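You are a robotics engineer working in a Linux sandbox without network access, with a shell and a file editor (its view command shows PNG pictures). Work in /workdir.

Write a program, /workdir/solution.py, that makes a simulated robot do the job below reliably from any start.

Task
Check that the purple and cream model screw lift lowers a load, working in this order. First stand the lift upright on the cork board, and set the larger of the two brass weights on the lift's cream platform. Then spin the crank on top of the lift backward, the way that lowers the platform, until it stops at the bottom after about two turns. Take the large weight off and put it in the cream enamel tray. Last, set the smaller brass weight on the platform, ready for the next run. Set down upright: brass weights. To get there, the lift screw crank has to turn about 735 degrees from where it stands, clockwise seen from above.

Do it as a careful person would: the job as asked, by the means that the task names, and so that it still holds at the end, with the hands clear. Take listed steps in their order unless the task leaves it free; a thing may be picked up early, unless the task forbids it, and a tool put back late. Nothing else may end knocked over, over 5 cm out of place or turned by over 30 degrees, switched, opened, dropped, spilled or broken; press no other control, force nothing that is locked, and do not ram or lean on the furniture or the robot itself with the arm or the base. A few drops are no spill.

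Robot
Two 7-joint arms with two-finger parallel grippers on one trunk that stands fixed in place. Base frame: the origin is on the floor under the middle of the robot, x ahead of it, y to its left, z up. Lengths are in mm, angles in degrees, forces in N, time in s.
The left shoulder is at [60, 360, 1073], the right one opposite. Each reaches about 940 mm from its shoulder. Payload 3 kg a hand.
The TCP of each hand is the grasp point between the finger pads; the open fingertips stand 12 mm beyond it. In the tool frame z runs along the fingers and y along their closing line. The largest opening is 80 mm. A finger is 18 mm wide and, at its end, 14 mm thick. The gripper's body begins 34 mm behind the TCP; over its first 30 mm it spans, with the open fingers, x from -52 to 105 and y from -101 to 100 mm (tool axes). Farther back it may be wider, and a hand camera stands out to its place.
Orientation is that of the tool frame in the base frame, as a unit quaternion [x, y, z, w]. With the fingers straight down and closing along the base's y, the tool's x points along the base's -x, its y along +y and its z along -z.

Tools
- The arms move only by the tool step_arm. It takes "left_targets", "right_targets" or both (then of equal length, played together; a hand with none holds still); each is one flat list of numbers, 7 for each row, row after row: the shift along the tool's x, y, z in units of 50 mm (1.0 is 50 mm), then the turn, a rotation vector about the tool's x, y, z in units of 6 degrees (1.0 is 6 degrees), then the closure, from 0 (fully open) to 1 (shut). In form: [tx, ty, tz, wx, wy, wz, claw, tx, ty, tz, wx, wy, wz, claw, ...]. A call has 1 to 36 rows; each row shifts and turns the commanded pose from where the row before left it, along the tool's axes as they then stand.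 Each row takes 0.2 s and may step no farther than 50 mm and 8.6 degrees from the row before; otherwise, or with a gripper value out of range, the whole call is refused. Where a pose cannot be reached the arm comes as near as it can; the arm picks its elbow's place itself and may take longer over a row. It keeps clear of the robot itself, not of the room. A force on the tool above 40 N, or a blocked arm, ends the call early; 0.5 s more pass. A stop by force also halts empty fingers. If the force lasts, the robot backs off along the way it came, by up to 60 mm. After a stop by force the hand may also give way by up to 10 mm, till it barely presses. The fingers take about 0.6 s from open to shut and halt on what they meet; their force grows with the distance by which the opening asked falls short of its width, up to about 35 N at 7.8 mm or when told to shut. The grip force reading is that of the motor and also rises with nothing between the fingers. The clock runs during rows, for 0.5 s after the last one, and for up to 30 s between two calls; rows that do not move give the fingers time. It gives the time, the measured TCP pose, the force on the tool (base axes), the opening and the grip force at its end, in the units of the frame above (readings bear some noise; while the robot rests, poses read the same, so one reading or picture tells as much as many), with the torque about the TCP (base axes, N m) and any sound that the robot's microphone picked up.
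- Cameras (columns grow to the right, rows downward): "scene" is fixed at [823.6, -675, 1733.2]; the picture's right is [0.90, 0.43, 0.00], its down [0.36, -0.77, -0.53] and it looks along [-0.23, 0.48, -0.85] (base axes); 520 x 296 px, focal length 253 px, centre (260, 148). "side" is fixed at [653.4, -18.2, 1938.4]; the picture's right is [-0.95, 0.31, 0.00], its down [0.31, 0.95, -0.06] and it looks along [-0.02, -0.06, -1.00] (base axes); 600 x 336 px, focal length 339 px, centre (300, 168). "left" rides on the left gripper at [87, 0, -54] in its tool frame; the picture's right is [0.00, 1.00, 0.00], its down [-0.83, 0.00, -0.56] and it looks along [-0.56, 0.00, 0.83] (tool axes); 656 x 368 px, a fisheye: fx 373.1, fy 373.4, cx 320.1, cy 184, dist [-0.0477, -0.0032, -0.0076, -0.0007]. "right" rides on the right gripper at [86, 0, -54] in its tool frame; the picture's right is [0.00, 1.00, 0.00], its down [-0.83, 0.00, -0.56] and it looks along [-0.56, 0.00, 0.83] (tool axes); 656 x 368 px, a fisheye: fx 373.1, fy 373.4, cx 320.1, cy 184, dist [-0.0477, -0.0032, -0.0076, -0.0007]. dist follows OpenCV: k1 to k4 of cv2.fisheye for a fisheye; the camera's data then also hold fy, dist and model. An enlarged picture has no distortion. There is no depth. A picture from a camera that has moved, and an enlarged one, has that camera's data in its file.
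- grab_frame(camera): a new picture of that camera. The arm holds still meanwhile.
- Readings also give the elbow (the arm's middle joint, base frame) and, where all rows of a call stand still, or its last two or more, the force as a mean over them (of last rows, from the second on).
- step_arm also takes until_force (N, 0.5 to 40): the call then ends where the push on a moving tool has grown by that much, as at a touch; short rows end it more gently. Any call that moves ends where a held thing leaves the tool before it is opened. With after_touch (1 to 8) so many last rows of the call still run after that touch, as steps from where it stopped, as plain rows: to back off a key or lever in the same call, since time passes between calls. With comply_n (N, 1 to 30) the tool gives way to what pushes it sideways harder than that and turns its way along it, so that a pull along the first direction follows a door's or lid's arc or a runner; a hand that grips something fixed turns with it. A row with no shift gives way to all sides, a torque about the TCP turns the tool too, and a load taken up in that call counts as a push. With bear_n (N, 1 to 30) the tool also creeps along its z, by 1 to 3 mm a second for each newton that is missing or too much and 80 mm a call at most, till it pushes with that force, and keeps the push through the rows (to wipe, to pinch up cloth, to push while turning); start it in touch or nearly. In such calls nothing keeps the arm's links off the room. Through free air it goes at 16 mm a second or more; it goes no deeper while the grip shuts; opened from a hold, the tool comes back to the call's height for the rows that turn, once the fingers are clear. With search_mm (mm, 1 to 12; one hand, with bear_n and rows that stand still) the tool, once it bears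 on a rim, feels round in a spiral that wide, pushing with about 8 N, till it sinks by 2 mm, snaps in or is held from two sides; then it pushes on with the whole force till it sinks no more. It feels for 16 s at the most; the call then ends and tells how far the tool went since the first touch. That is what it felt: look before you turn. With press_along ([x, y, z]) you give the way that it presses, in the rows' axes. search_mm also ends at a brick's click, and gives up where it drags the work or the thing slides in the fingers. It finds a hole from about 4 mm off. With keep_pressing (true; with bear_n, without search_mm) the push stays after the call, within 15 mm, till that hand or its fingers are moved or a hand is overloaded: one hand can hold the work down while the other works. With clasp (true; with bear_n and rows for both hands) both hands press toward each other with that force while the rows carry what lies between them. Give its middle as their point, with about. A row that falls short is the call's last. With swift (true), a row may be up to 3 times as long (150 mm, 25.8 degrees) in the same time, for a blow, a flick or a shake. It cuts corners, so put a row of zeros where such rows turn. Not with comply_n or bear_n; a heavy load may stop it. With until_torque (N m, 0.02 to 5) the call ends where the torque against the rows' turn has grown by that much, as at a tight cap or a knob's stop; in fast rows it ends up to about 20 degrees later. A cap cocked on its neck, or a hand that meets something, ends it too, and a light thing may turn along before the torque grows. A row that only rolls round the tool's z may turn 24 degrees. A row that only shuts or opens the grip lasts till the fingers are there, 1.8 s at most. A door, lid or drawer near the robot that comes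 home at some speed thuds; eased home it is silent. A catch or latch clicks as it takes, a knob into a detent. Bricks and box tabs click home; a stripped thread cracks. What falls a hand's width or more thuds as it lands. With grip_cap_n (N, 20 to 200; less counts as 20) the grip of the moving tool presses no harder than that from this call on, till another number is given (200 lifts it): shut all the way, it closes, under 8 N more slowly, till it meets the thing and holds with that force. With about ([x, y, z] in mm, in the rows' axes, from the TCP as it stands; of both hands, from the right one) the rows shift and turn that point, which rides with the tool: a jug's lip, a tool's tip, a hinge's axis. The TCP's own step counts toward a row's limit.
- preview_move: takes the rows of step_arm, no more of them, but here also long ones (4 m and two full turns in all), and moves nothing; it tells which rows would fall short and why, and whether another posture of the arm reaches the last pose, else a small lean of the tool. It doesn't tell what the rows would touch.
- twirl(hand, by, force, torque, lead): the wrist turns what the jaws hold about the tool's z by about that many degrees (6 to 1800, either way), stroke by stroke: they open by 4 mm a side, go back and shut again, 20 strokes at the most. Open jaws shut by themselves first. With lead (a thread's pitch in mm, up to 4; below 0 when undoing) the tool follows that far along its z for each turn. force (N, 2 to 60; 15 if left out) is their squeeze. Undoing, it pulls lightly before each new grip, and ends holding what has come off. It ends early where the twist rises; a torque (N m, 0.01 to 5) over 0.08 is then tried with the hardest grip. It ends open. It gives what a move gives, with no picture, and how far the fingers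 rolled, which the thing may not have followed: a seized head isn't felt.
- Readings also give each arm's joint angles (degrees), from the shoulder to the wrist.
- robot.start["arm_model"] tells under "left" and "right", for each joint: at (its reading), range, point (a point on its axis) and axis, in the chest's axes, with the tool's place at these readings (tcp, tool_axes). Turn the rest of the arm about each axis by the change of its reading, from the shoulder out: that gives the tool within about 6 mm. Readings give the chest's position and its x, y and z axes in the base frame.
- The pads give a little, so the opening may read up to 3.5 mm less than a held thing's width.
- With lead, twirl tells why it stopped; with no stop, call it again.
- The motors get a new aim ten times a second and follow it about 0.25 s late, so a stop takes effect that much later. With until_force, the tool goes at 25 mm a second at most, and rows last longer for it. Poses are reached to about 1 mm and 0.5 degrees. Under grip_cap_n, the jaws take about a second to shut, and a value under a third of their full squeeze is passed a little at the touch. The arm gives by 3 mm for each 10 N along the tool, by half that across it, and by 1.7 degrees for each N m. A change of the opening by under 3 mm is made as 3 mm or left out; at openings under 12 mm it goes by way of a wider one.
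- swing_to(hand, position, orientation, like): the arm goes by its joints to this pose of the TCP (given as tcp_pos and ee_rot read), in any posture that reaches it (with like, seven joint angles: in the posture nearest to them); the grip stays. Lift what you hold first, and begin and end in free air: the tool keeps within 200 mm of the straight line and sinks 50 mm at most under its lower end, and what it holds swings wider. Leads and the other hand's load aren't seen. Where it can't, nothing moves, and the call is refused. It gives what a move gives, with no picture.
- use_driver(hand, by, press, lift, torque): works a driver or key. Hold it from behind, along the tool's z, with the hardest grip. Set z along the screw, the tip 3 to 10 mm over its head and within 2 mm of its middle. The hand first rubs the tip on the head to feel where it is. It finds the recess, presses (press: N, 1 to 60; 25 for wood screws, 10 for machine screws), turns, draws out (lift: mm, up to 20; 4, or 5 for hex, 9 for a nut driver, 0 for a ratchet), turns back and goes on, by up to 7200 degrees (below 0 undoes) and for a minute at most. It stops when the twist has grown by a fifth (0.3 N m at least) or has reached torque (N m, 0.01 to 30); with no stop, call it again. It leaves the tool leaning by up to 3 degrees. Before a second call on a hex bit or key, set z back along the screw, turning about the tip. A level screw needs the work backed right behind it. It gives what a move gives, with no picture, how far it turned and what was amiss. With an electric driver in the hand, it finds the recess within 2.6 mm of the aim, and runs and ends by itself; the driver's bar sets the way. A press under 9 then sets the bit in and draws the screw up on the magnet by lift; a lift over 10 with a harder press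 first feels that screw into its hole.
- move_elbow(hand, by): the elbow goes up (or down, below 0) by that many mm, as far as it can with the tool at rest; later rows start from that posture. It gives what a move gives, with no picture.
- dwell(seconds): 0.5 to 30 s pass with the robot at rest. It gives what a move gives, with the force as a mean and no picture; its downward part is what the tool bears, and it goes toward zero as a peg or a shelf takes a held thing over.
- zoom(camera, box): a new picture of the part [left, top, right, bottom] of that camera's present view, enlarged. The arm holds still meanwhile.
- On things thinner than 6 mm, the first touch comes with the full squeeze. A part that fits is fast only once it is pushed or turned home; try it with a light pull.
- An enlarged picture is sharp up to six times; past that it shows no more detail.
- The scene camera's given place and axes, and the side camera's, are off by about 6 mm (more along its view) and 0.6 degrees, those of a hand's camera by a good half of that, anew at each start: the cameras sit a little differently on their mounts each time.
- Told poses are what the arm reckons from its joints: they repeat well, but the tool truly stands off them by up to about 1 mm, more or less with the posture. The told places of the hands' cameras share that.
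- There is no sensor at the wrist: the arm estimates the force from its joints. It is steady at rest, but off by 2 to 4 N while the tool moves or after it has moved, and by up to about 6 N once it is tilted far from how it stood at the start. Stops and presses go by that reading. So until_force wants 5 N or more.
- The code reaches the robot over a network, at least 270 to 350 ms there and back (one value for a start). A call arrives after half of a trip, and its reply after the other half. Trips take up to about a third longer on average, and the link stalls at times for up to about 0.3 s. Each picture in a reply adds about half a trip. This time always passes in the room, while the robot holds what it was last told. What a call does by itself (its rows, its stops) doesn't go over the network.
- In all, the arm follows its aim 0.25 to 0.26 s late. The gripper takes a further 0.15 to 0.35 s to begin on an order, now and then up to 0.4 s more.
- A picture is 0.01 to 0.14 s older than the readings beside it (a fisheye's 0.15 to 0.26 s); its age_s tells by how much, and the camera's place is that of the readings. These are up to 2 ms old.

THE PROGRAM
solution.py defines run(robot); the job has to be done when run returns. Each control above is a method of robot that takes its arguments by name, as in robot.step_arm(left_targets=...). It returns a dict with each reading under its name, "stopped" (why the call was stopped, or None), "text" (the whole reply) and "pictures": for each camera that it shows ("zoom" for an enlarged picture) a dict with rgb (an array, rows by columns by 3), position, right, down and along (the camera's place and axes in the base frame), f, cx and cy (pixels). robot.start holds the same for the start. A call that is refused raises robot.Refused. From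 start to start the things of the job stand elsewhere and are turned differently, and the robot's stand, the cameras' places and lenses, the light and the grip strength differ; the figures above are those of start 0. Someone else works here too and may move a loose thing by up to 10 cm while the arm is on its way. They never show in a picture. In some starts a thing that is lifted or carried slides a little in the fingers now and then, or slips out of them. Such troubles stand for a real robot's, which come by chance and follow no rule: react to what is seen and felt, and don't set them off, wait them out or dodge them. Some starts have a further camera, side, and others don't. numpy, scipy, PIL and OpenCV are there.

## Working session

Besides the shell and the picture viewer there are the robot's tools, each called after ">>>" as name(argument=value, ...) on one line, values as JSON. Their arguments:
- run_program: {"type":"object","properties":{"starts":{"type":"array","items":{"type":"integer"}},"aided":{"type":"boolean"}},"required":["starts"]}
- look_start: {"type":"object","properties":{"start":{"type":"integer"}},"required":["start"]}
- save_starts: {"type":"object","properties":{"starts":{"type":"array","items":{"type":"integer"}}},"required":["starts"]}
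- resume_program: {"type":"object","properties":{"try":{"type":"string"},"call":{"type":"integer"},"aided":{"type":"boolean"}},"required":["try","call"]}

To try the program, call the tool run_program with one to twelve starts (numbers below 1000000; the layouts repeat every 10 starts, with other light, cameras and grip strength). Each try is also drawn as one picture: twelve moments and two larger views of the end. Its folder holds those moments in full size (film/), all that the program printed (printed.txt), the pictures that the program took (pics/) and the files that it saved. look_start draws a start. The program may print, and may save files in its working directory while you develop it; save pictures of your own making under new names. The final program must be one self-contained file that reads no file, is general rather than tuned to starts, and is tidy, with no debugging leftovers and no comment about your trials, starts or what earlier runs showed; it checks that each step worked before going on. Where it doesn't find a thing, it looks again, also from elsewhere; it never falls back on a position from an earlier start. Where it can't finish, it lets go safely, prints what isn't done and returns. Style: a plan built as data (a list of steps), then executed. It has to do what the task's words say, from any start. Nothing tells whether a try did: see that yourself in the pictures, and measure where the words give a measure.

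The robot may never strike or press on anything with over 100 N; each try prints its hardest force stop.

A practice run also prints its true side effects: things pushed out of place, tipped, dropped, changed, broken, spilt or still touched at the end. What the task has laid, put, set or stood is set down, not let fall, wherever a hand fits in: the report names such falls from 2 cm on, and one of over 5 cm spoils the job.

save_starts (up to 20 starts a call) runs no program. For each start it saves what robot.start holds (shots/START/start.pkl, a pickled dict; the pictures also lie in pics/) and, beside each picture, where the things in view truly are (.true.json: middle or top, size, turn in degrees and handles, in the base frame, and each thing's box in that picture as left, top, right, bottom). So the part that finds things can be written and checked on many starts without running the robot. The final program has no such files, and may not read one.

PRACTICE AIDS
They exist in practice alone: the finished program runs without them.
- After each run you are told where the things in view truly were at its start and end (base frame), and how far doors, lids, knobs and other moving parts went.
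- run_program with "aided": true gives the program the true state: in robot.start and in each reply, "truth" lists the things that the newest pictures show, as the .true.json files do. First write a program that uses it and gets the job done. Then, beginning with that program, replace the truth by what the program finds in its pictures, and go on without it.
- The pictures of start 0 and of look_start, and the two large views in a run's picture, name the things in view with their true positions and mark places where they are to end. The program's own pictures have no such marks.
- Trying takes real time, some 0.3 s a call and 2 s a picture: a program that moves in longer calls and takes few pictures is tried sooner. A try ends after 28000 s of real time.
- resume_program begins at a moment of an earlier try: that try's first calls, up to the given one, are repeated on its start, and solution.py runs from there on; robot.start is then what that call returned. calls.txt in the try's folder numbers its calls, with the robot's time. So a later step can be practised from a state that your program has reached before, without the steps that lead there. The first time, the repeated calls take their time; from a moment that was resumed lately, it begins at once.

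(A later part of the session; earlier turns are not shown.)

```bash
cd /workdir; python3 -c "
import pickle,json
for i in range(20):
    s=pickle.load(open(f'shots/{i}/start.pkl','rb'))
    print('=====',i,s['left_tcp_pos'],s['right_tcp_pos'],s['chest position'],list(s['pictures']))
    for c in ['scene','side']:
        if c in s['pictures']:
            p=s['pictures'][c]; print('  ',c,p['position'],p['along'],p['f'],p['rgb'].shape)
    p=s['pictures']['left']; print('   left',p['f'],p.get('model'),p['rgb'].shape)
    seen={}
    for c in s['pictures']:
        for t in json.load(open(f'shots/{i}/pics/000_{c}.true.json'))['things']:
            t.pop('box',None)
            seen[(t['name'],'top' in t)]=t
    for k in sorted(seen):
        t=seen[k]
        print('    ',{a:b for a,b in t.items() if a not in ('moves','axis','shut_open')})
"
```

```text
===== 0 [564.3, 284.4, 1100.8] [543.0, -143.0, 1152.1] [-0.1, -0.0, 1072.9] ['scene', 'right', 'left', 'side']
   scene [ 823.6 -675.  1733.2] [-0.2277  0.4789 -0.8478] 253.0 (296, 520, 3)
   side [ 653.4  -18.2 1938.4] [-0.0188 -0.0577 -0.9982] 339.2 (336, 600, 3)
   left 373.1 fisheye (368, 656, 3)
     {'name': 'cork work board', 'centre': [672.0, -121.0, 764.0], 'size': [240.0, 200.0, 8.0], 'yaw': 76.0, 'tilt': 0, 'foot_top_z': [760.0, 768.0]}
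     {'name': 'cork work board', 'top': [672.0, -121.0, 768.0], 'size': [220.0, 180.0], 'yaw': 75.0}
     {'name': 'enamel parts tray', 'top': [808.0, -458.0, 763.0], 'size': [136.0, 86.0], 'yaw': -84.0}
     {'name': 'large brass weight', 'centre': [619.0, -361.0, 780.0], 'size': [32.0, 32.0, 41.0], 'yaw': 64.0, 'tilt': 0, 'foot_top_z': [760.0, 801.0]}
     {'name': 'lift deck', 'top': [699.0, 229.0, 798.0], 'size': [60.0, 62.0], 'yaw': -76.0}
     {'name': 'lift platform', 'centre': [723.0, 235.0, 797.0], 'now': 16.3}
     {'name': 'lift screw crank', 'centre': [753.0, 229.0, 878.0], 'handles': [[762.0, 211.0, 925.0]], 'pivot': [746.0, 241.0, 909.0], 'now': 734.8}
     {'name': 'model screw lift', 'centre': [710.0, 232.0, 831.0], 'size': [140.0, 114.0, 141.0], 'yaw': -76.0, 'tilt': 0, 'foot_top_z': [760.0, 901.0]}
     {'name': 'small brass weight', 'centre': [716.0, 86.0, 778.0], 'size': [25.0, 25.0, 36.0], 'yaw': -66.0, 'tilt': 0, 'foot_top_z': [760.0, 796.0]}
===== 1 [488.0, 204.9, 1063.7] [629.2, -206.5, 1105.6] [-0.2, -0.0, 1073.1] ['scene', 'right', 'left', 'side']
   scene [ 955.4 -770.4 1477.1] [-0.4366  0.6163 -0.6554] 264.0 (296, 520, 3)
   side [ 730.9 -446.4 2174.6] [-0.1468  0.2464 -0.958 ] 389.8 (336, 600, 3)
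   left 373.1 fisheye (368, 656, 3)
     {'name': 'cork work board', 'centre': [796.0, -77.0, 764.0], 'size': [240.0, 200.0, 8.0], 'yaw': 4.0, 'tilt': 0, 'foot_top_z': [760.0, 768.0]}
     {'name': 'cork work board', 'top': [796.0, -77.0, 768.0], 'size': [220.0, 180.0], 'yaw': 3.0}
     {'name': 'enamel parts tray', 'centre': [863.0, -316.0, 772.0], 'size': [150.0, 100.0, 25.0], 'yaw': -75.0, 'tilt': 0, 'foot_top_z': [760.0, 785.0]}
     {'name': 'enamel parts tray', 'top': [863.0, -316.0, 763.0], 'size': [136.0, 86.0], 'yaw': -77.0}
     {'name': 'large brass weight', 'centre': [602.0, -414.0, 780.0], 'size': [32.0, 32.0, 41.0], 'yaw': 102.0, 'tilt': 0, 'foot_top_z': [760.0, 801.0]}
     {'name': 'lift deck', 'top': [667.0, 174.0, 798.0], 'size': [60.0, 62.0], 'yaw': 31.0}
     {'name': 'lift platform', 'centre': [654.0, 194.0, 797.0], 'now': 16.3}
     {'name': 'lift screw crank', 'centre': [651.0, 225.0, 878.0], 'handles': [[665.0, 239.0, 925.0]], 'pivot': [642.0, 215.0, 909.0], 'now': 734.8}
     {'name': 'model screw lift', 'centre': [661.0, 183.0, 831.0], 'size': [140.0, 114.0, 141.0], 'yaw': 31.0, 'tilt': 0, 'foot_top_z': [760.0, 901.0]}
     {'name': 'small brass weight', 'centre': [717.0, -253.0, 778.0], 'size': [25.0, 25.0, 36.0], 'yaw': 30.0, 'tilt': 0, 'foot_top_z': [760.0, 796.0]}
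===== 2 [597.0, 183.3, 1125.1] [614.9, -314.6, 1128.0] [-0.1, 0.1, 1073.0] ['scene', 'right', 'left', 'side']
   scene [ 748.6  459.  1562.5] [-0.166  -0.6322 -0.7568] 406.6 (296, 520, 3)
   side [ 764.6  -88.2 1817.2] [-0.1217 -0.0206 -0.9924] 461.6 (336, 600, 3)
   left 373.1 fisheye (368, 656, 3)
     {'name': 'cork work board', 'top': [850.0, -100.0, 768.0], 'size': [220.0, 180.0], 'yaw': -91.0}
     {'name': 'enamel parts tray', 'centre': [717.0, -442.0, 772.0], 'size': [150.0, 100.0, 25.0], 'yaw': -1.0, 'tilt': 0, 'foot_top_z': [760.0, 785.0]}
     {'name': 'enamel parts tray', 'top': [717.0, -442.0, 763.0], 'size': [136.0, 86.0], 'yaw': -3.0}
     {'name': 'large brass weight', 'centre': [791.0, -277.0, 780.0], 'size': [32.0, 32.0, 41.0], 'yaw': -164.0, 'tilt': 0, 'foot_top_z': [760.0, 801.0]}
     {'name': 'lift deck', 'top': [649.0, 89.0, 798.0], 'size': [60.0, 62.0], 'yaw': -87.0}
     {'name': 'lift platform', 'centre': [673.0, 91.0, 797.0], 'now': 16.3}
     {'name': 'lift screw crank', 'centre': [701.0, 79.0, 878.0], 'handles': [[707.0, 59.0, 925.0]], 'pivot': [697.0, 92.0, 909.0], 'now': 734.8}
     {'name': 'model screw lift', 'centre': [660.0, 90.0, 831.0], 'size': [140.0, 114.0, 141.0], 'yaw': -87.0, 'tilt': 0, 'foot_top_z': [760.0, 901.0]}
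     {'name': 'small brass weight', 'centre': [720.0, -83.0, 778.0], 'size': [25.0, 25.0, 36.0], 'yaw': -60.0, 'tilt': 0, 'foot_top_z': [760.0, 796.0]}
===== 3 [622.0, 284.4, 1130.2] [535.7, -226.3, 1057.8] [-0.1, 0.0, 1073.0] ['scene', 'right', 'left', 'side']
   scene [1142.7 -442.3 1620.3] [-0.5873  0.306  -0.7493] 288.9 (296, 520, 3)
   side [ 748.2  -71.7 1878.5] [-0.1869 -0.0388 -0.9816] 450.6 (336, 600, 3)
   left 373.1 fisheye (368, 656, 3)
     {'name': 'cork work board', 'centre': [689.0, -26.0, 764.0], 'size': [240.0, 200.0, 8.0], 'yaw': -174.0, 'tilt': 0, 'foot_top_z': [760.0, 768.0]}
     {'name': 'cork work board', 'top': [689.0, -26.0, 768.0], 'size': [220.0, 180.0], 'yaw': -175.0}
     {'name': 'electric motor', 'centre': [847.0, 265.0, 792.0], 'size': [108.0, 65.0, 64.0], 'yaw': -90.0, 'tilt': 0, 'foot_top_z': [760.0, 824.0]}
     {'name': 'electric motor reversing lever', 'centre': [842.0, 221.0, 799.0], 'handles': [[817.0, 221.0, 800.0]], 'pivot': [846.0, 221.0, 799.0], 'now': 0.0}
     {'name': 'electric motor shaft', 'centre': [834.0, 293.0, 792.0], 'pivot': [820.0, 293.0, 792.0], 'now': 0.0}
     {'name': 'enamel parts tray', 'centre': [766.0, -295.0, 772.0], 'size': [150.0, 100.0, 25.0], 'yaw': -138.0, 'tilt': 0, 'foot_top_z': [760.0, 785.0]}
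     {'name': 'enamel parts tray', 'top': [766.0, -295.0, 763.0], 'size': [136.0, 86.0], 'yaw': -140.0}
     {'name': 'large brass weight', 'centre': [638.0, -477.0, 780.0], 'size': [32.0, 32.0, 41.0], 'yaw': -139.0, 'tilt': 0, 'foot_top_z': [760.0, 801.0]}
     {'name': 'lift deck', 'top': [685.0, 270.0, 798.0], 'size': [60.0, 62.0], 'yaw': 125.0}
     {'name': 'lift platform', 'centre': [665.0, 256.0, 797.0], 'now': 16.3}
     {'name': 'lift screw crank', 'centre': [635.0, 251.0, 878.0], 'handles': [[620.0, 264.0, 925.0]], 'pivot': [646.0, 242.0, 909.0], 'now': 734.8}
     {'name': 'medium perforated strip', 'centre': [765.0, 450.0, 761.0], 'size': [89.0, 12.0, 1.0], 'yaw': -86.0, 'tilt': 0, 'foot_top_z': [760.0, 761.0]}
     {'name': 'model screw lift', 'centre': [676.0, 264.0, 831.0], 'size': [140.0, 114.0, 141.0], 'yaw': 125.0, 'tilt': 0, 'foot_top_z': [760.0, 901.0]}
     {'name': 'nickel motor brake lever', 'centre': [927.0, 279.0, 808.0], 'handles': [[914.0, 284.0, 805.0]], 'pivot': [945.0, 271.0, 812.0], 'now': -0.0}
     {'name': 'nickel motor reversing lever', 'centre': [949.0, 270.0, 856.0], 'handles': [[944.0, 271.0, 873.0]], 'pivot': [954.0, 267.0, 833.0], 'now': -0.0}
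     {'name': 'small brass weight', 'centre': [497.0, -158.0, 778.0], 'size': [25.0, 25.0, 36.0], 'yaw': -141.0, 'tilt': 0, 'foot_top_z': [760.0, 796.0]}
===== 4 [452.1, 279.4, 1090.2] [630.4, -163.0, 1162.8] [0.0, -0.1, 1072.9] ['scene', 'right', 'left', 'side']
   scene [1201.7 -523.4 1518.3] [-0.5536  0.4926 -0.6715] 313.0 (296, 520, 3)
   side [ 878.2  -88.  1847.7] [-0.2611  0.1192 -0.9579] 397.2 (336, 600, 3)
   left 373.1 fisheye (368, 656, 3)
     {'name': 'cork work board', 'top': [808.0, 2.0, 768.0], 'size': [220.0, 180.0], 'yaw': -85.0}
     {'name': 'enamel parts tray', 'top': [630.0, -424.0, 763.0], 'size': [136.0, 86.0], 'yaw': 126.0}
     {'name': 'large brass weight', 'centre': [554.0, -161.0, 780.0], 'size': [32.0, 32.0, 41.0], 'yaw': 54.0, 'tilt': 0, 'foot_top_z': [760.0, 801.0]}
     {'name': 'lift deck', 'top': [758.0, 241.0, 798.0], 'size': [60.0, 62.0], 'yaw': -19.0}
     {'name': 'lift platform', 'centre': [766.0, 264.0, 797.0], 'now': 16.3}
     {'name': 'lift screw crank', 'centre': [788.0, 286.0, 878.0], 'handles': [[808.0, 284.0, 925.0]], 'pivot': [774.0, 287.0, 909.0], 'now': 734.8}
     {'name': 'model screw lift', 'centre': [762.0, 252.0, 831.0], 'size': [140.0, 114.0, 141.0], 'yaw': -19.0, 'tilt': 0, 'foot_top_z': [760.0, 901.0]}
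     {'name': 'small brass weight', 'centre': [614.0, 37.0, 778.0], 'size': [25.0, 25.0, 36.0], 'yaw': 155.0, 'tilt': 0, 'foot_top_z': [760.0, 796.0]}
===== 5 [514.6, 246.1, 1084.0] [604.2, -233.5, 1128.8] [0.1, -0.0, 1073.1] ['scene', 'right', 'left', 'side']
   scene [ 978.6 -655.1 1586.9] [-0.3472  0.5599 -0.7523] 278.2 (296, 520, 3)
   side [ 902.6  -37.2 2177.8] [-0.2209 -0.0488 -0.9741] 461.6 (336, 600, 3)
   left 373.1 fisheye (368, 656, 3)
     {'name': 'cork work board', 'top': [799.0, -39.0, 768.0], 'size': [220.0, 180.0], 'yaw': -174.0}
     {'name': 'electric motor', 'centre': [847.0, 315.0, 792.0], 'size': [108.0, 65.0, 64.0], 'yaw': -90.0, 'tilt': 0, 'foot_top_z': [760.0, 824.0]}
     {'name': 'electric motor reversing lever', 'centre': [842.0, 271.0, 799.0], 'handles': [[817.0, 271.0, 800.0]], 'pivot': [846.0, 271.0, 799.0], 'now': 0.0}
     {'name': 'electric motor shaft', 'centre': [834.0, 343.0, 792.0], 'pivot': [820.0, 343.0, 792.0], 'now': 0.0}
     {'name': 'enamel parts tray', 'centre': [657.0, -418.0, 772.0], 'size': [150.0, 100.0, 25.0], 'yaw': 115.0, 'tilt': 0, 'foot_top_z': [760.0, 785.0]}
     {'name': 'enamel parts tray', 'top': [657.0, -418.0, 763.0], 'size': [136.0, 86.0], 'yaw': 113.0}
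     {'name': 'large brass weight', 'centre': [613.0, -132.0, 780.0], 'size': [32.0, 32.0, 41.0], 'yaw': 143.0, 'tilt': 0, 'foot_top_z': [760.0, 801.0]}
     {'name': 'lift deck', 'top': [672.0, 195.0, 798.0], 'size': [60.0, 62.0], 'yaw': -145.0}
     {'name': 'lift platform', 'centre': [685.0, 175.0, 797.0], 'now': 16.3}
     {'name': 'lift screw crank', 'centre': [690.0, 145.0, 878.0], 'handles': [[677.0, 130.0, 925.0]], 'pivot': [699.0, 155.0, 909.0], 'now': 734.8}
     {'name': 'model screw lift', 'centre': [678.0, 186.0, 831.0], 'size': [140.0, 114.0, 141.0], 'yaw': -145.0, 'tilt': 0, 'foot_top_z': [760.0, 901.0]}
     {'name': 'small brass weight', 'centre': [556.0, -33.0, 778.0], 'size': [25.0, 25.0, 36.0], 'yaw': -83.0, 'tilt': 0, 'foot_top_z': [760.0, 796.0]}
===== 6 [471.6, 223.0, 1103.6] [666.1, -200.0, 1119.1] [0.0, -0.0, 1073.0] ['scene', 'right', 'left', 'side']
   scene [ 451.6  702.9 1473.4] [ 0.0783 -0.7647 -0.6397] 339.6 (296, 520, 3)
   side [ 632.7 -247.4 2215.6] [-0.0548  0.1117 -0.9922] 450.5 (336, 600, 3)
   left 373.1 fisheye (368, 656, 3)
     {'name': 'cork work board', 'centre': [760.0, -13.0, 764.0], 'size': [240.0, 200.0, 8.0], 'yaw': -83.0, 'tilt': 0, 'foot_top_z': [760.0, 768.0]}
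     {'name': 'cork work board', 'top': [760.0, -13.0, 768.0], 'size': [220.0, 180.0], 'yaw': -84.0}
     {'name': 'enamel parts tray', 'centre': [636.0, -398.0, 772.0], 'size': [150.0, 100.0, 25.0], 'yaw': -171.0, 'tilt': 0, 'foot_top_z': [760.0, 785.0]}
     {'name': 'enamel parts tray', 'top': [636.0, -398.0, 763.0], 'size': [136.0, 86.0], 'yaw': -173.0}
     {'name': 'large brass weight', 'centre': [612.0, -297.0, 780.0], 'size': [32.0, 32.0, 41.0], 'yaw': 75.0, 'tilt': 0, 'foot_top_z': [760.0, 801.0]}
     {'name': 'lift deck', 'top': [565.0, 262.0, 798.0], 'size': [60.0, 62.0], 'yaw': -59.0}
     {'name': 'lift platform', 'centre': [585.0, 275.0, 797.0], 'now': 16.3}
     {'name': 'lift screw crank', 'centre': [616.0, 277.0, 878.0], 'handles': [[630.0, 263.0, 925.0]], 'pivot': [606.0, 287.0, 909.0], 'now': 734.8}
     {'name': 'model screw lift', 'centre': [574.0, 268.0, 831.0], 'size': [140.0, 114.0, 141.0], 'yaw': -59.0, 'tilt': 0, 'foot_top_z': [760.0, 901.0]}
     {'name': 'small brass weight', 'centre': [604.0, -129.0, 778.0], 'size': [25.0, 25.0, 36.0], 'yaw': 64.0, 'tilt': 0, 'foot_top_z': [760.0, 796.0]}
===== 7 [505.9, 298.0, 1061.7] [662.2, -159.0, 1096.5] [0.0, 0.0, 1073.0] ['scene', 'right', 'left', 'side']
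   scene [1152.5 -466.3 1603.7] [-0.5285  0.4084 -0.7442] 298.8 (296, 520, 3)
   side [ 786.8  -31.6 1866.2] [-0.1755 -0.0371 -0.9838] 461.6 (336, 600, 3)
   left 373.1 fisheye (368, 656, 3)
     {'name': 'cork work board', 'centre': [736.0, -59.0, 764.0], 'size': [240.0, 200.0, 8.0], 'yaw': 87.0, 'tilt': 0, 'foot_top_z': [760.0, 768.0]}
     {'name': 'cork work board', 'top': [736.0, -59.0, 768.0], 'size': [220.0, 180.0], 'yaw': 86.0}
     {'name': 'enamel parts tray', 'centre': [667.0, -409.0, 772.0], 'size': [150.0, 100.0, 25.0], 'yaw': -48.0, 'tilt': 0, 'foot_top_z': [760.0, 785.0]}
     {'name': 'enamel parts tray', 'top': [667.0, -409.0, 763.0], 'size': [136.0, 86.0], 'yaw': -50.0}
     {'name': 'large brass weight', 'centre': [777.0, -244.0, 780.0], 'size': [32.0, 32.0, 41.0], 'yaw': -37.0, 'tilt': 0, 'foot_top_z': [760.0, 801.0]}
     {'name': 'lift deck', 'top': [643.0, 224.0, 798.0], 'size': [60.0, 62.0], 'yaw': -65.0}
     {'name': 'lift platform', 'centre': [665.0, 234.0, 797.0], 'now': 16.3}
     {'name': 'lift screw crank', 'centre': [695.0, 234.0, 878.0], 'handles': [[708.0, 218.0, 925.0]], 'pivot': [687.0, 244.0, 909.0], 'now': 734.8}
     {'name': 'model screw lift', 'centre': [653.0, 229.0, 831.0], 'size': [140.0, 114.0, 141.0], 'yaw': -65.0, 'tilt': 0, 'foot_top_z': [760.0, 901.0]}
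     {'name': 'small brass weight', 'centre': [560.0, -42.0, 778.0], 'size': [25.0, 25.0, 36.0], 'yaw': -88.0, 'tilt': 0, 'foot_top_z': [760.0, 796.0]}
===== 8 [468.0, 250.1, 1076.9] [655.8, -219.0, 1102.6] [-0.0, 0.1, 1072.9] ['scene', 'right', 'left', 'side']
   scene [ 772.  -791.  1473.6] [-0.1975  0.7489 -0.6326] 273.4 (296, 520, 3)
   side [ 769.  -306.1 1844.7] [-0.1714  0.2204 -0.9602] 304.2 (336, 600, 3)
   left 373.1 fisheye (368, 656, 3)
     {'name': 'cork work board', 'centre': [796.0, -114.0, 764.0], 'size': [240.0, 200.0, 8.0], 'yaw': 101.0, 'tilt': 0, 'foot_top_z': [760.0, 768.0]}
     {'name': 'cork work board', 'top': [796.0, -114.0, 768.0], 'size': [220.0, 180.0], 'yaw': 100.0}
     {'name': 'enamel parts tray', 'centre': [851.0, -323.0, 772.0], 'size': [150.0, 100.0, 25.0], 'yaw': -172.0, 'tilt': 0, 'foot_top_z': [760.0, 785.0]}
     {'name': 'enamel parts tray', 'top': [851.0, -323.0, 763.0], 'size': [136.0, 86.0], 'yaw': -174.0}
     {'name': 'large brass weight', 'centre': [710.0, -418.0, 780.0], 'size': [32.0, 32.0, 41.0], 'yaw': 98.0, 'tilt': 0, 'foot_top_z': [760.0, 801.0]}
     {'name': 'lift deck', 'top': [658.0, 312.0, 798.0], 'size': [60.0, 62.0], 'yaw': -79.0}
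     {'name': 'lift platform', 'centre': [682.0, 316.0, 797.0], 'now': 16.3}
     {'name': 'lift screw crank', 'centre': [711.0, 309.0, 878.0], 'handles': [[720.0, 290.0, 925.0]], 'pivot': [705.0, 321.0, 909.0], 'now': 734.8}
     {'name': 'model screw lift', 'centre': [669.0, 314.0, 831.0], 'size': [140.0, 114.0, 141.0], 'yaw': -79.0, 'tilt': 0, 'foot_top_z': [760.0, 901.0]}
     {'name': 'small brass weight', 'centre': [674.0, -282.0, 778.0], 'size': [25.0, 25.0, 36.0], 'yaw': -68.0, 'tilt': 0, 'foot_top_z': [760.0, 796.0]}
===== 9 [484.6, 296.7, 1084.9] [557.4, -185.6, 1097.0] [0.0, 0.0, 1073.2] ['scene', 'right', 'left', 'side']
   scene [ 669.  -812.3 1401.9] [-0.0709  0.8127 -0.5784] 279.8 (296, 520, 3)
< truncated lines 133-171 >
...0, 0.1, 1073.0] ['scene', 'right', 'left', 'side']
   scene [1223.3  298.4 1431. ] [-0.6745 -0.451  -0.5845] 406.6 (296, 520, 3)
   side [ 667.8 -453.2 1768.1] [-0.012   0.3303 -0.9438] 342.2 (336, 600, 3)
   left 373.1 fisheye (368, 656, 3)
     {'name': 'cork work board', 'top': [850.0, -100.0, 768.0], 'size': [220.0, 180.0], 'yaw': -91.0}
     {'name': 'enamel parts tray', 'centre': [717.0, -442.0, 772.0], 'size': [150.0, 100.0, 25.0], 'yaw': -1.0, 'tilt': 0, 'foot_top_z': [760.0, 785.0]}
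     {'name': 'enamel parts tray', 'top': [717.0, -442.0, 763.0], 'size': [136.0, 86.0], 'yaw': -3.0}
     {'name': 'large brass weight', 'centre': [791.0, -277.0, 780.0], 'size': [32.0, 32.0, 41.0], 'yaw': -164.0, 'tilt': 0, 'foot_top_z': [760.0, 801.0]}
     {'name': 'lift deck', 'top': [649.0, 89.0, 798.0], 'size': [60.0, 62.0], 'yaw': -87.0}
     {'name': 'lift platform', 'centre': [673.0, 91.0, 797.0], 'now': 16.3}
     {'name': 'lift screw crank', 'centre': [701.0, 79.0, 878.0], 'handles': [[707.0, 59.0, 925.0]], 'pivot': [697.0, 92.0, 909.0], 'now': 734.8}
     {'name': 'model screw lift', 'centre': [660.0, 90.0, 831.0], 'size': [140.0, 114.0, 141.0], 'yaw': -87.0, 'tilt': 0, 'foot_top_z': [760.0, 901.0]}
     {'name': 'small brass weight', 'centre': [720.0, -83.0, 778.0], 'size': [25.0, 25.0, 36.0], 'yaw': -60.0, 'tilt': 0, 'foot_top_z': [760.0, 796.0]}
===== 13 [580.0, 269.0, 1074.5] [645.9, -184.5, 1080.0] [-0.0, 0.1, 1073.1] ['scene', 'right', 'left', 'side']
   scene [1164.9  -41.3 1700.7] [-0.5956 -0.0459 -0.802 ] 400.4 (296, 520, 3)
   side [ 719.    85.7 2224.5] [-0.1545 -0.1297 -0.9794] 461.6 (336, 600, 3)
   left 373.1 fisheye (368, 656, 3)
     {'name': 'cork work board', 'centre': [689.0, -26.0, 764.0], 'size': [240.0, 200.0, 8.0], 'yaw': -174.0, 'tilt': 0, 'foot_top_z': [760.0, 768.0]}
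     {'name': 'cork work board', 'top': [689.0, -26.0, 768.0], 'size': [220.0, 180.0], 'yaw': -175.0}
     {'name': 'electric motor', 'centre': [847.0, 265.0, 792.0], 'size': [108.0, 65.0, 64.0], 'yaw': -90.0, 'tilt': 0, 'foot_top_z': [760.0, 824.0]}
     {'name': 'electric motor reversing lever', 'centre': [842.0, 221.0, 799.0], 'handles': [[817.0, 221.0, 800.0]], 'pivot': [846.0, 221.0, 799.0], 'now': 0.0}
     {'name': 'electric motor shaft', 'centre': [834.0, 293.0, 792.0], 'pivot': [820.0, 293.0, 792.0], 'now': 0.0}
     {'name': 'enamel parts tray', 'centre': [766.0, -295.0, 772.0], 'size': [150.0, 100.0, 25.0], 'yaw': -138.0, 'tilt': 0, 'foot_top_z': [760.0, 785.0]}
     {'name': 'enamel parts tray', 'top': [766.0, -295.0, 763.0], 'size': [136.0, 86.0], 'yaw': -140.0}
     {'name': 'large brass weight', 'centre': [638.0, -477.0, 780.0], 'size': [32.0, 32.0, 41.0], 'yaw': -139.0, 'tilt': 0, 'foot_top_z': [760.0, 801.0]}
     {'name': 'lift deck', 'top': [685.0, 270.0, 798.0], 'size': [60.0, 62.0], 'yaw': 125.0}
     {'name': 'lift platform', 'centre': [665.0, 256.0, 797.0], 'now': 16.3}
     {'name': 'lift screw crank', 'centre': [635.0, 251.0, 878.0], 'handles': [[620.0, 264.0, 925.0]], 'pivot': [646.0, 242.0, 909.0], 'now': 734.8}
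     {'name': 'medium perforated strip', 'centre': [765.0, 450.0, 761.0], 'size': [89.0, 12.0, 1.0], 'yaw': -86.0, 'tilt': 0, 'foot_top_z': [760.0, 761.0]}
     {'name': 'model screw lift', 'centre': [676.0, 264.0, 831.0], 'size': [140.0, 114.0, 141.0], 'yaw': 125.0, 'tilt': 0, 'foot_top_z': [760.0, 901.0]}
     {'name': 'nickel motor brake lever', 'centre': [927.0, 279.0, 808.0], 'handles': [[914.0, 284.0, 805.0]], 'pivot': [945.0, 271.0, 812.0], 'now': -0.0}
     {'name': 'nickel motor reversing lever', 'centre': [949.0, 270.0, 856.0], 'handles': [[944.0, 271.0, 873.0]], 'pivot': [954.0, 267.0, 833.0], 'now': -0.0}
     {'name': 'small brass weight', 'centre': [497.0, -158.0, 778.0], 'size': [25.0, 25.0, 36.0], 'yaw': -141.0, 'tilt': 0, 'foot_top_z': [760.0, 796.0]}
===== 14 [591.6, 342.5, 1064.2] [631.7, -127.7, 1163.6] [0.0, 0.0, 1072.9] ['scene', 'right', 'left', 'side']
   scene [1096.3 -313.4 1719.6] [-0.4364  0.3103 -0.8445] 326.1 (296, 520, 3)
   side [ 592.9  143.4 2225. ] [-0.0072 -0.1346 -0.9909] 461.6 (336, 600, 3)
   left 373.1 fisheye (368, 656, 3)
     {'name': 'cork work board', 'top': [808.0, 2.0, 768.0], 'size': [220.0, 180.0], 'yaw': -85.0}
     {'name': 'electric motor', 'centre': [897.0, 265.0, 792.0], 'size': [108.0, 65.0, 64.0], 'yaw': -90.0, 'tilt': 0, 'foot_top_z': [760.0, 824.0]}
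     {'name': 'electric motor reversing lever', 'centre': [892.0, 221.0, 799.0], 'handles': [[867.0, 221.0, 800.0]], 'pivot': [896.0, 221.0, 799.0], 'now': 0.0}
     {'name': 'electric motor shaft', 'centre': [884.0, 293.0, 792.0], 'pivot': [870.0, 293.0, 792.0], 'now': 0.0}
     {'name': 'enamel parts tray', 'top': [630.0, -424.0, 763.0], 'size': [136.0, 86.0], 'yaw': 126.0}
     {'name': 'large brass weight', 'centre': [554.0, -161.0, 780.0], 'size': [32.0, 32.0, 41.0], 'yaw': 54.0, 'tilt': 0, 'foot_top_z': [760.0, 801.0]}
     {'name': 'lift deck', 'top': [758.0, 241.0, 798.0], 'size': [60.0, 62.0], 'yaw': -19.0}
     {'name': 'lift platform', 'centre': [766.0, 264.0, 797.0], 'now': 16.3}
     {'name': 'lift screw crank', 'centre': [788.0, 286.0, 878.0], 'handles': [[808.0, 284.0, 925.0]], 'pivot': [774.0, 287.0, 909.0], 'now': 734.8}
     {'name': 'medium perforated strip', 'centre': [815.0, 450.0, 761.0], 'size': [89.0, 12.0, 1.0], 'yaw': -86.0, 'tilt': 0, 'foot_top_z': [760.0, 761.0]}
     {'name': 'model screw lift', 'centre': [762.0, 252.0, 831.0], 'size': [140.0, 114.0, 141.0], 'yaw': -19.0, 'tilt': 0, 'foot_top_z': [760.0, 901.0]}
     {'name': 'small brass weight', 'centre': [614.0, 37.0, 778.0], 'size': [25.0, 25.0, 36.0], 'yaw': 155.0, 'tilt': 0, 'foot_top_z': [760.0, 796.0]}
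===== 15 [604.8, 297.3, 1096.6] [512.1, -140.3, 1092.7] [-0.1, -0.1, 1073.0] ['scene', 'right', 'left', 'side']
   scene [1037.9 -634.5 1574.1] [-0.4242  0.5334 -0.7318] 287.2 (296, 520, 3)
   side [ 782.1   39.  1846.5] [-0.2042 -0.1278 -0.9705] 461.6 (336, 600, 3)
   left 373.1 fisheye (368, 656, 3)
     {'name': 'brown motor brake lever', 'centre': [935.0, 396.0, 808.0], 'handles': [[922.0, 402.0, 805.0]], 'pivot': [955.0, 389.0, 812.0], 'now': -0.0}
     {'name': 'cork work board', 'centre': [799.0, -39.0, 764.0], 'size': [240.0, 200.0, 8.0], 'yaw': -173.0, 'tilt': 0, 'foot_top_z': [760.0, 768.0]}
     {'name': 'cork work board', 'top': [799.0, -39.0, 768.0], 'size': [220.0, 180.0], 'yaw': -174.0}
     {'name': 'electric motor', 'centre': [847.0, 315.0, 792.0], 'size': [108.0, 65.0, 64.0], 'yaw': -90.0, 'tilt': 0, 'foot_top_z': [760.0, 824.0]}
     {'name': 'electric motor reversing lever', 'centre': [842.0, 271.0, 799.0], 'handles': [[817.0, 271.0, 800.0]], 'pivot': [846.0, 271.0, 799.0], 'now': 0.0}
     {'name': 'electric motor shaft', 'centre': [834.0, 343.0, 792.0], 'pivot': [820.0, 343.0, 792.0], 'now': 0.0}
     {'name': 'enamel parts tray', 'top': [657.0, -418.0, 763.0], 'size': [136.0, 86.0], 'yaw': 113.0}
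     {'name': 'large brass weight', 'centre': [613.0, -132.0, 780.0], 'size': [32.0, 32.0, 41.0], 'yaw': 143.0, 'tilt': 0, 'foot_top_z': [760.0, 801.0]}
     {'name': 'lift deck', 'top': [672.0, 195.0, 798.0], 'size': [60.0, 62.0], 'yaw': -145.0}
     {'name': 'lift platform', 'centre': [685.0, 175.0, 797.0], 'now': 16.3}
     {'name': 'lift screw crank', 'centre': [690.0, 145.0, 878.0], 'handles': [[677.0, 130.0, 925.0]], 'pivot': [699.0, 155.0, 909.0], 'now': 734.8}
     {'name': 'medium perforated strip', 'centre': [765.0, 500.0, 761.0], 'size': [89.0, 12.0, 1.0], 'yaw': -86.0, 'tilt': 0, 'foot_top_z': [760.0, 761.0]}
     {'name': 'model screw lift', 'centre': [678.0, 186.0, 831.0], 'size': [140.0, 114.0, 141.0], 'yaw': -145.0, 'tilt': 0, 'foot_top_z': [760.0, 901.0]}
     {'name': 'nickel motor brake lever', 'centre': [927.0, 329.0, 808.0], 'handles': [[914.0, 334.0, 805.0]], 'pivot': [945.0, 321.0, 812.0], 'now': -0.0}
     {'name': 'nickel motor reversing lever', 'centre': [949.0, 320.0, 856.0], 'handles': [[944.0, 321.0, 873.0]], 'pivot': [954.0, 317.0, 833.0], 'now': -0.0}
     {'name': 'small brass weight', 'centre': [556.0, -33.0, 778.0], 'size': [25.0, 25.0, 36.0], 'yaw': -83.0, 'tilt': 0, 'foot_top_z': [760.0, 796.0]}
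===== 16 [471.6, 294.1, 1135.0] [517.0, -119.5, 1114.6] [-0.0, -0.3, 1072.9] ['scene', 'right', 'left', 'side']
   scene [1060.5 -421.1 1655.1] [-0.5108  0.3601 -0.7807] 294.6 (296, 520, 3)
   side [ 673.2 -299.5 2204. ] [-0.1097  0.1768 -0.9781] 420.2 (336, 600, 3)
   left 373.1 fisheye (368, 656, 3)
     {'name': 'cork work board', 'centre': [760.0, -13.0, 764.0], 'size': [240.0, 200.0, 8.0], 'yaw': -83.0, 'tilt': 0, 'foot_top_z': [760.0, 768.0]}
     {'name': 'cork work board', 'top': [760.0, -13.0, 768.0], 'size': [220.0, 180.0], 'yaw': -84.0}
     {'name': 'enamel parts tray', 'top': [636.0, -398.0, 763.0], 'size': [136.0, 86.0], 'yaw': -173.0}
     {'name': 'large brass weight', 'centre': [612.0, -297.0, 780.0], 'size': [32.0, 32.0, 41.0], 'yaw': 75.0, 'tilt': 0, 'foot_top_z': [760.0, 801.0]}
     {'name': 'lift deck', 'top': [565.0, 262.0, 798.0], 'size': [60.0, 62.0], 'yaw': -59.0}
     {'name': 'lift platform', 'centre': [585.0, 275.0, 797.0], 'now': 16.3}
     {'name': 'lift screw crank', 'centre': [616.0, 277.0, 878.0], 'handles': [[630.0, 263.0, 925.0]], 'pivot': [606.0, 287.0, 909.0], 'now': 734.8}
     {'name': 'model screw lift', 'centre': [574.0, 268.0, 831.0], 'size': [140.0, 114.0, 141.0], 'yaw': -59.0, 'tilt': 0, 'foot_top_z': [760.0, 901.0]}
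     {'name': 'small brass weight', 'centre': [604.0, -129.0, 778.0], 'size': [25.0, 25.0, 36.0], 'yaw': 64.0, 'tilt': 0, 'foot_top_z': [760.0, 796.0]}
===== 17 [583.9, 314.6, 1150.0] [602.4, -219.0, 1137.9] [0.1, 0.2, 1072.9] ['scene', 'right', 'left', 'side']
   scene [1141.4 -659.3 1449.3] [-0.5297  0.5869 -0.6124] 287.4 (296, 520, 3)
   side [ 842.5 -265.5 1837.1] [-0.1985  0.2294 -0.9529] 315.5 (336, 600, 3)
   left 373.1 fisheye (368, 656, 3)
     {'name': 'cork work board', 'centre': [736.0, -59.0, 764.0], 'size': [240.0, 200.0, 8.0], 'yaw': 87.0, 'tilt': 0, 'foot_top_z': [760.0, 768.0]}
     {'name': 'cork work board', 'top': [736.0, -59.0, 768.0], 'size': [220.0, 180.0], 'yaw': 86.0}
     {'name': 'enamel parts tray', 'centre': [667.0, -409.0, 772.0], 'size': [150.0, 100.0, 25.0], 'yaw': -48.0, 'tilt': 0, 'foot_top_z': [760.0, 785.0]}
     {'name': 'enamel parts tray', 'top': [667.0, -409.0, 763.0], 'size': [136.0, 86.0], 'yaw': -50.0}
     {'name': 'large brass weight', 'centre': [777.0, -244.0, 780.0], 'size': [32.0, 32.0, 41.0], 'yaw': -37.0, 'tilt': 0, 'foot_top_z': [760.0, 801.0]}
     {'name': 'lift deck', 'top': [643.0, 224.0, 798.0], 'size': [60.0, 62.0], 'yaw': -65.0}
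     {'name': 'lift platform', 'centre': [665.0, 234.0, 797.0], 'now': 16.3}
     {'name': 'lift screw crank', 'centre': [695.0, 234.0, 878.0], 'handles': [[708.0, 218.0, 925.0]], 'pivot': [687.0, 244.0, 909.0], 'now': 734.8}
     {'name': 'model screw lift', 'centre': [653.0, 229.0, 831.0], 'size': [140.0, 114.0, 141.0], 'yaw': -65.0, 'tilt': 0, 'foot_top_z': [760.0, 901.0]}
     {'name': 'small brass weight', 'centre': [560.0, -42.0, 778.0], 'size': [25.0, 25.0, 36.0], 'yaw': -88.0, 'tilt': 0, 'foot_top_z': [760.0, 796.0]}
===== 18 [575.3, 262.5, 1095.0] [657.9, -218.5, 1070.7] [0.0, 0.0, 1073.0] ['scene', 'right', 'left', 'side']
   scene [ 882.5 -519.8 1719.3] [-0.3076  0.4226 -0.8525] 246.3 (296, 520, 3)
   side [ 716.5   42.6 1892. ] [-0.0205 -0.121  -0.9924] 278.8 (336, 600, 3)
   left 373.1 fisheye (368, 656, 3)
     {'name': 'cork work board', 'centre': [796.0, -114.0, 764.0], 'size': [240.0, 200.0, 8.0], 'yaw': 101.0, 'tilt': 0, 'foot_top_z': [760.0, 768.0]}
     {'name': 'cork work board', 'top': [796.0, -114.0, 768.0], 'size': [220.0, 180.0], 'yaw': 100.0}
     {'name': 'electric motor', 'centre': [896.0, 215.0, 792.0], 'size': [108.0, 65.0, 64.0], 'yaw': -90.0, 'tilt': 0, 'foot_top_z': [760.0, 824.0]}
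     {'name': 'electric motor reversing lever', 'centre': [892.0, 171.0, 799.0], 'handles': [[867.0, 171.0, 800.0]], 'pivot': [896.0, 171.0, 799.0], 'now': 0.0}
     {'name': 'electric motor shaft', 'centre': [884.0, 243.0, 792.0], 'pivot': [869.0, 243.0, 792.0], 'now': 0.0}
     {'name': 'enamel parts tray', 'centre': [851.0, -323.0, 772.0], 'size': [150.0, 100.0, 25.0], 'yaw': -172.0, 'tilt': 0, 'foot_top_z': [760.0, 785.0]}
     {'name': 'enamel parts tray', 'top': [851.0, -323.0, 763.0], 'size': [136.0, 86.0], 'yaw': -174.0}
     {'name': 'large brass weight', 'centre': [710.0, -418.0, 780.0], 'size': [32.0, 32.0, 41.0], 'yaw': 98.0, 'tilt': 0, 'foot_top_z': [760.0, 801.0]}
     {'name': 'lift deck', 'top': [658.0, 312.0, 798.0], 'size': [60.0, 62.0], 'yaw': -79.0}
     {'name': 'lift platform', 'centre': [682.0, 316.0, 797.0], 'now': 16.3}
     {'name': 'lift screw crank', 'centre': [711.0, 309.0, 878.0], 'handles': [[720.0, 290.0, 925.0]], 'pivot': [705.0, 321.0, 909.0], 'now': 734.8}
     {'name': 'medium perforated strip', 'centre': [815.0, 400.0, 761.0], 'size': [89.0, 12.0, 1.0], 'yaw': -86.0, 'tilt': 0, 'foot_top_z': [760.0, 761.0]}
     {'name': 'model screw lift', 'centre': [669.0, 314.0, 831.0], 'size': [140.0, 114.0, 141.0], 'yaw': -79.0, 'tilt': 0, 'foot_top_z': [760.0, 901.0]}
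     {'name': 'small brass weight', 'centre': [674.0, -282.0, 778.0], 'size': [25.0, 25.0, 36.0], 'yaw': -68.0, 'tilt': 0, 'foot_top_z': [760.0, 796.0]}
===== 19 [520.6, 292.3, 1161.4] [566.4, -135.3, 1071.7] [0.0, 0.2, 1073.1] ['scene', 'right', 'left', 'side']
   scene [1275.8 -158.5 1580.3] [-0.6604  0.1139 -0.7423] 298.3 (296, 520, 3)
   side [ 631.7 -190.5 1828.4] [-0.0652  0.158  -0.9853] 308.7 (336, 600, 3)
   left 373.1 fisheye (368, 656, 3)
     {'name': 'cork work board', 'centre': [847.0, -45.0, 764.0], 'size': [240.0, 200.0, 8.0], 'yaw': 12.0, 'tilt': 0, 'foot_top_z': [760.0, 768.0]}
     {'name': 'cork work board', 'top': [847.0, -45.0, 768.0], 'size': [220.0, 180.0], 'yaw': 11.0}
     {'name': 'enamel parts tray', 'centre': [728.0, -329.0, 772.0], 'size': [150.0, 100.0, 25.0], 'yaw': 72.0, 'tilt': 0, 'foot_top_z': [760.0, 785.0]}
     {'name': 'enamel parts tray', 'top': [728.0, -329.0, 763.0], 'size': [136.0, 86.0], 'yaw': 70.0}
     {'name': 'large brass weight', 'centre': [608.0, -285.0, 780.0], 'size': [32.0, 32.0, 41.0], 'yaw': -22.0, 'tilt': 0, 'foot_top_z': [760.0, 801.0]}
     {'name': 'lift deck', 'top': [649.0, 162.0, 798.0], 'size': [60.0, 62.0], 'yaw': 28.0}
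     {'name': 'lift platform', 'centre': [638.0, 183.0, 797.0], 'now': 16.3}
     {'name': 'lift screw crank', 'centre': [637.0, 214.0, 878.0], 'handles': [[652.0, 228.0, 925.0]], 'pivot': [627.0, 205.0, 909.0], 'now': 734.8}
     {'name': 'model screw lift', 'centre': [644.0, 172.0, 831.0], 'size': [140.0, 114.0, 141.0], 'yaw': 28.0, 'tilt': 0, 'foot_top_z': [760.0, 901.0]}
     {'name': 'small brass weight', 'centre': [637.0, 17.0, 778.0], 'size': [25.0, 25.0, 36.0], 'yaw': -72.0, 'tilt': 0, 'foot_top_z': [760.0, 796.0]}
```

```bash
cd /workdir; mkdir -p tmp; python3 -c "
import pickle,json,numpy as np
from PIL import Image
for name,rng in (('a',range(0,5)),('b',range(5,10))):
    W=Image.new('RGB',(656*2+600,368*5))
    for r,i in enumerate(rng):
        s=pickle.load(open(f'shots/{i}/start.pkl','rb'))
        W.paste(Image.fromarray(s['pictures']['right']['rgb']),(0,368*r))
        W.paste(Image.fromarray(s['pictures']['left']['rgb']),(656,368*r))
        W.paste(Image.fromarray(s['pictures']['side']['rgb']),(1312,368*r))
    W.save(f'tmp/m{name}.png')
"
```

```text
(no output)
```

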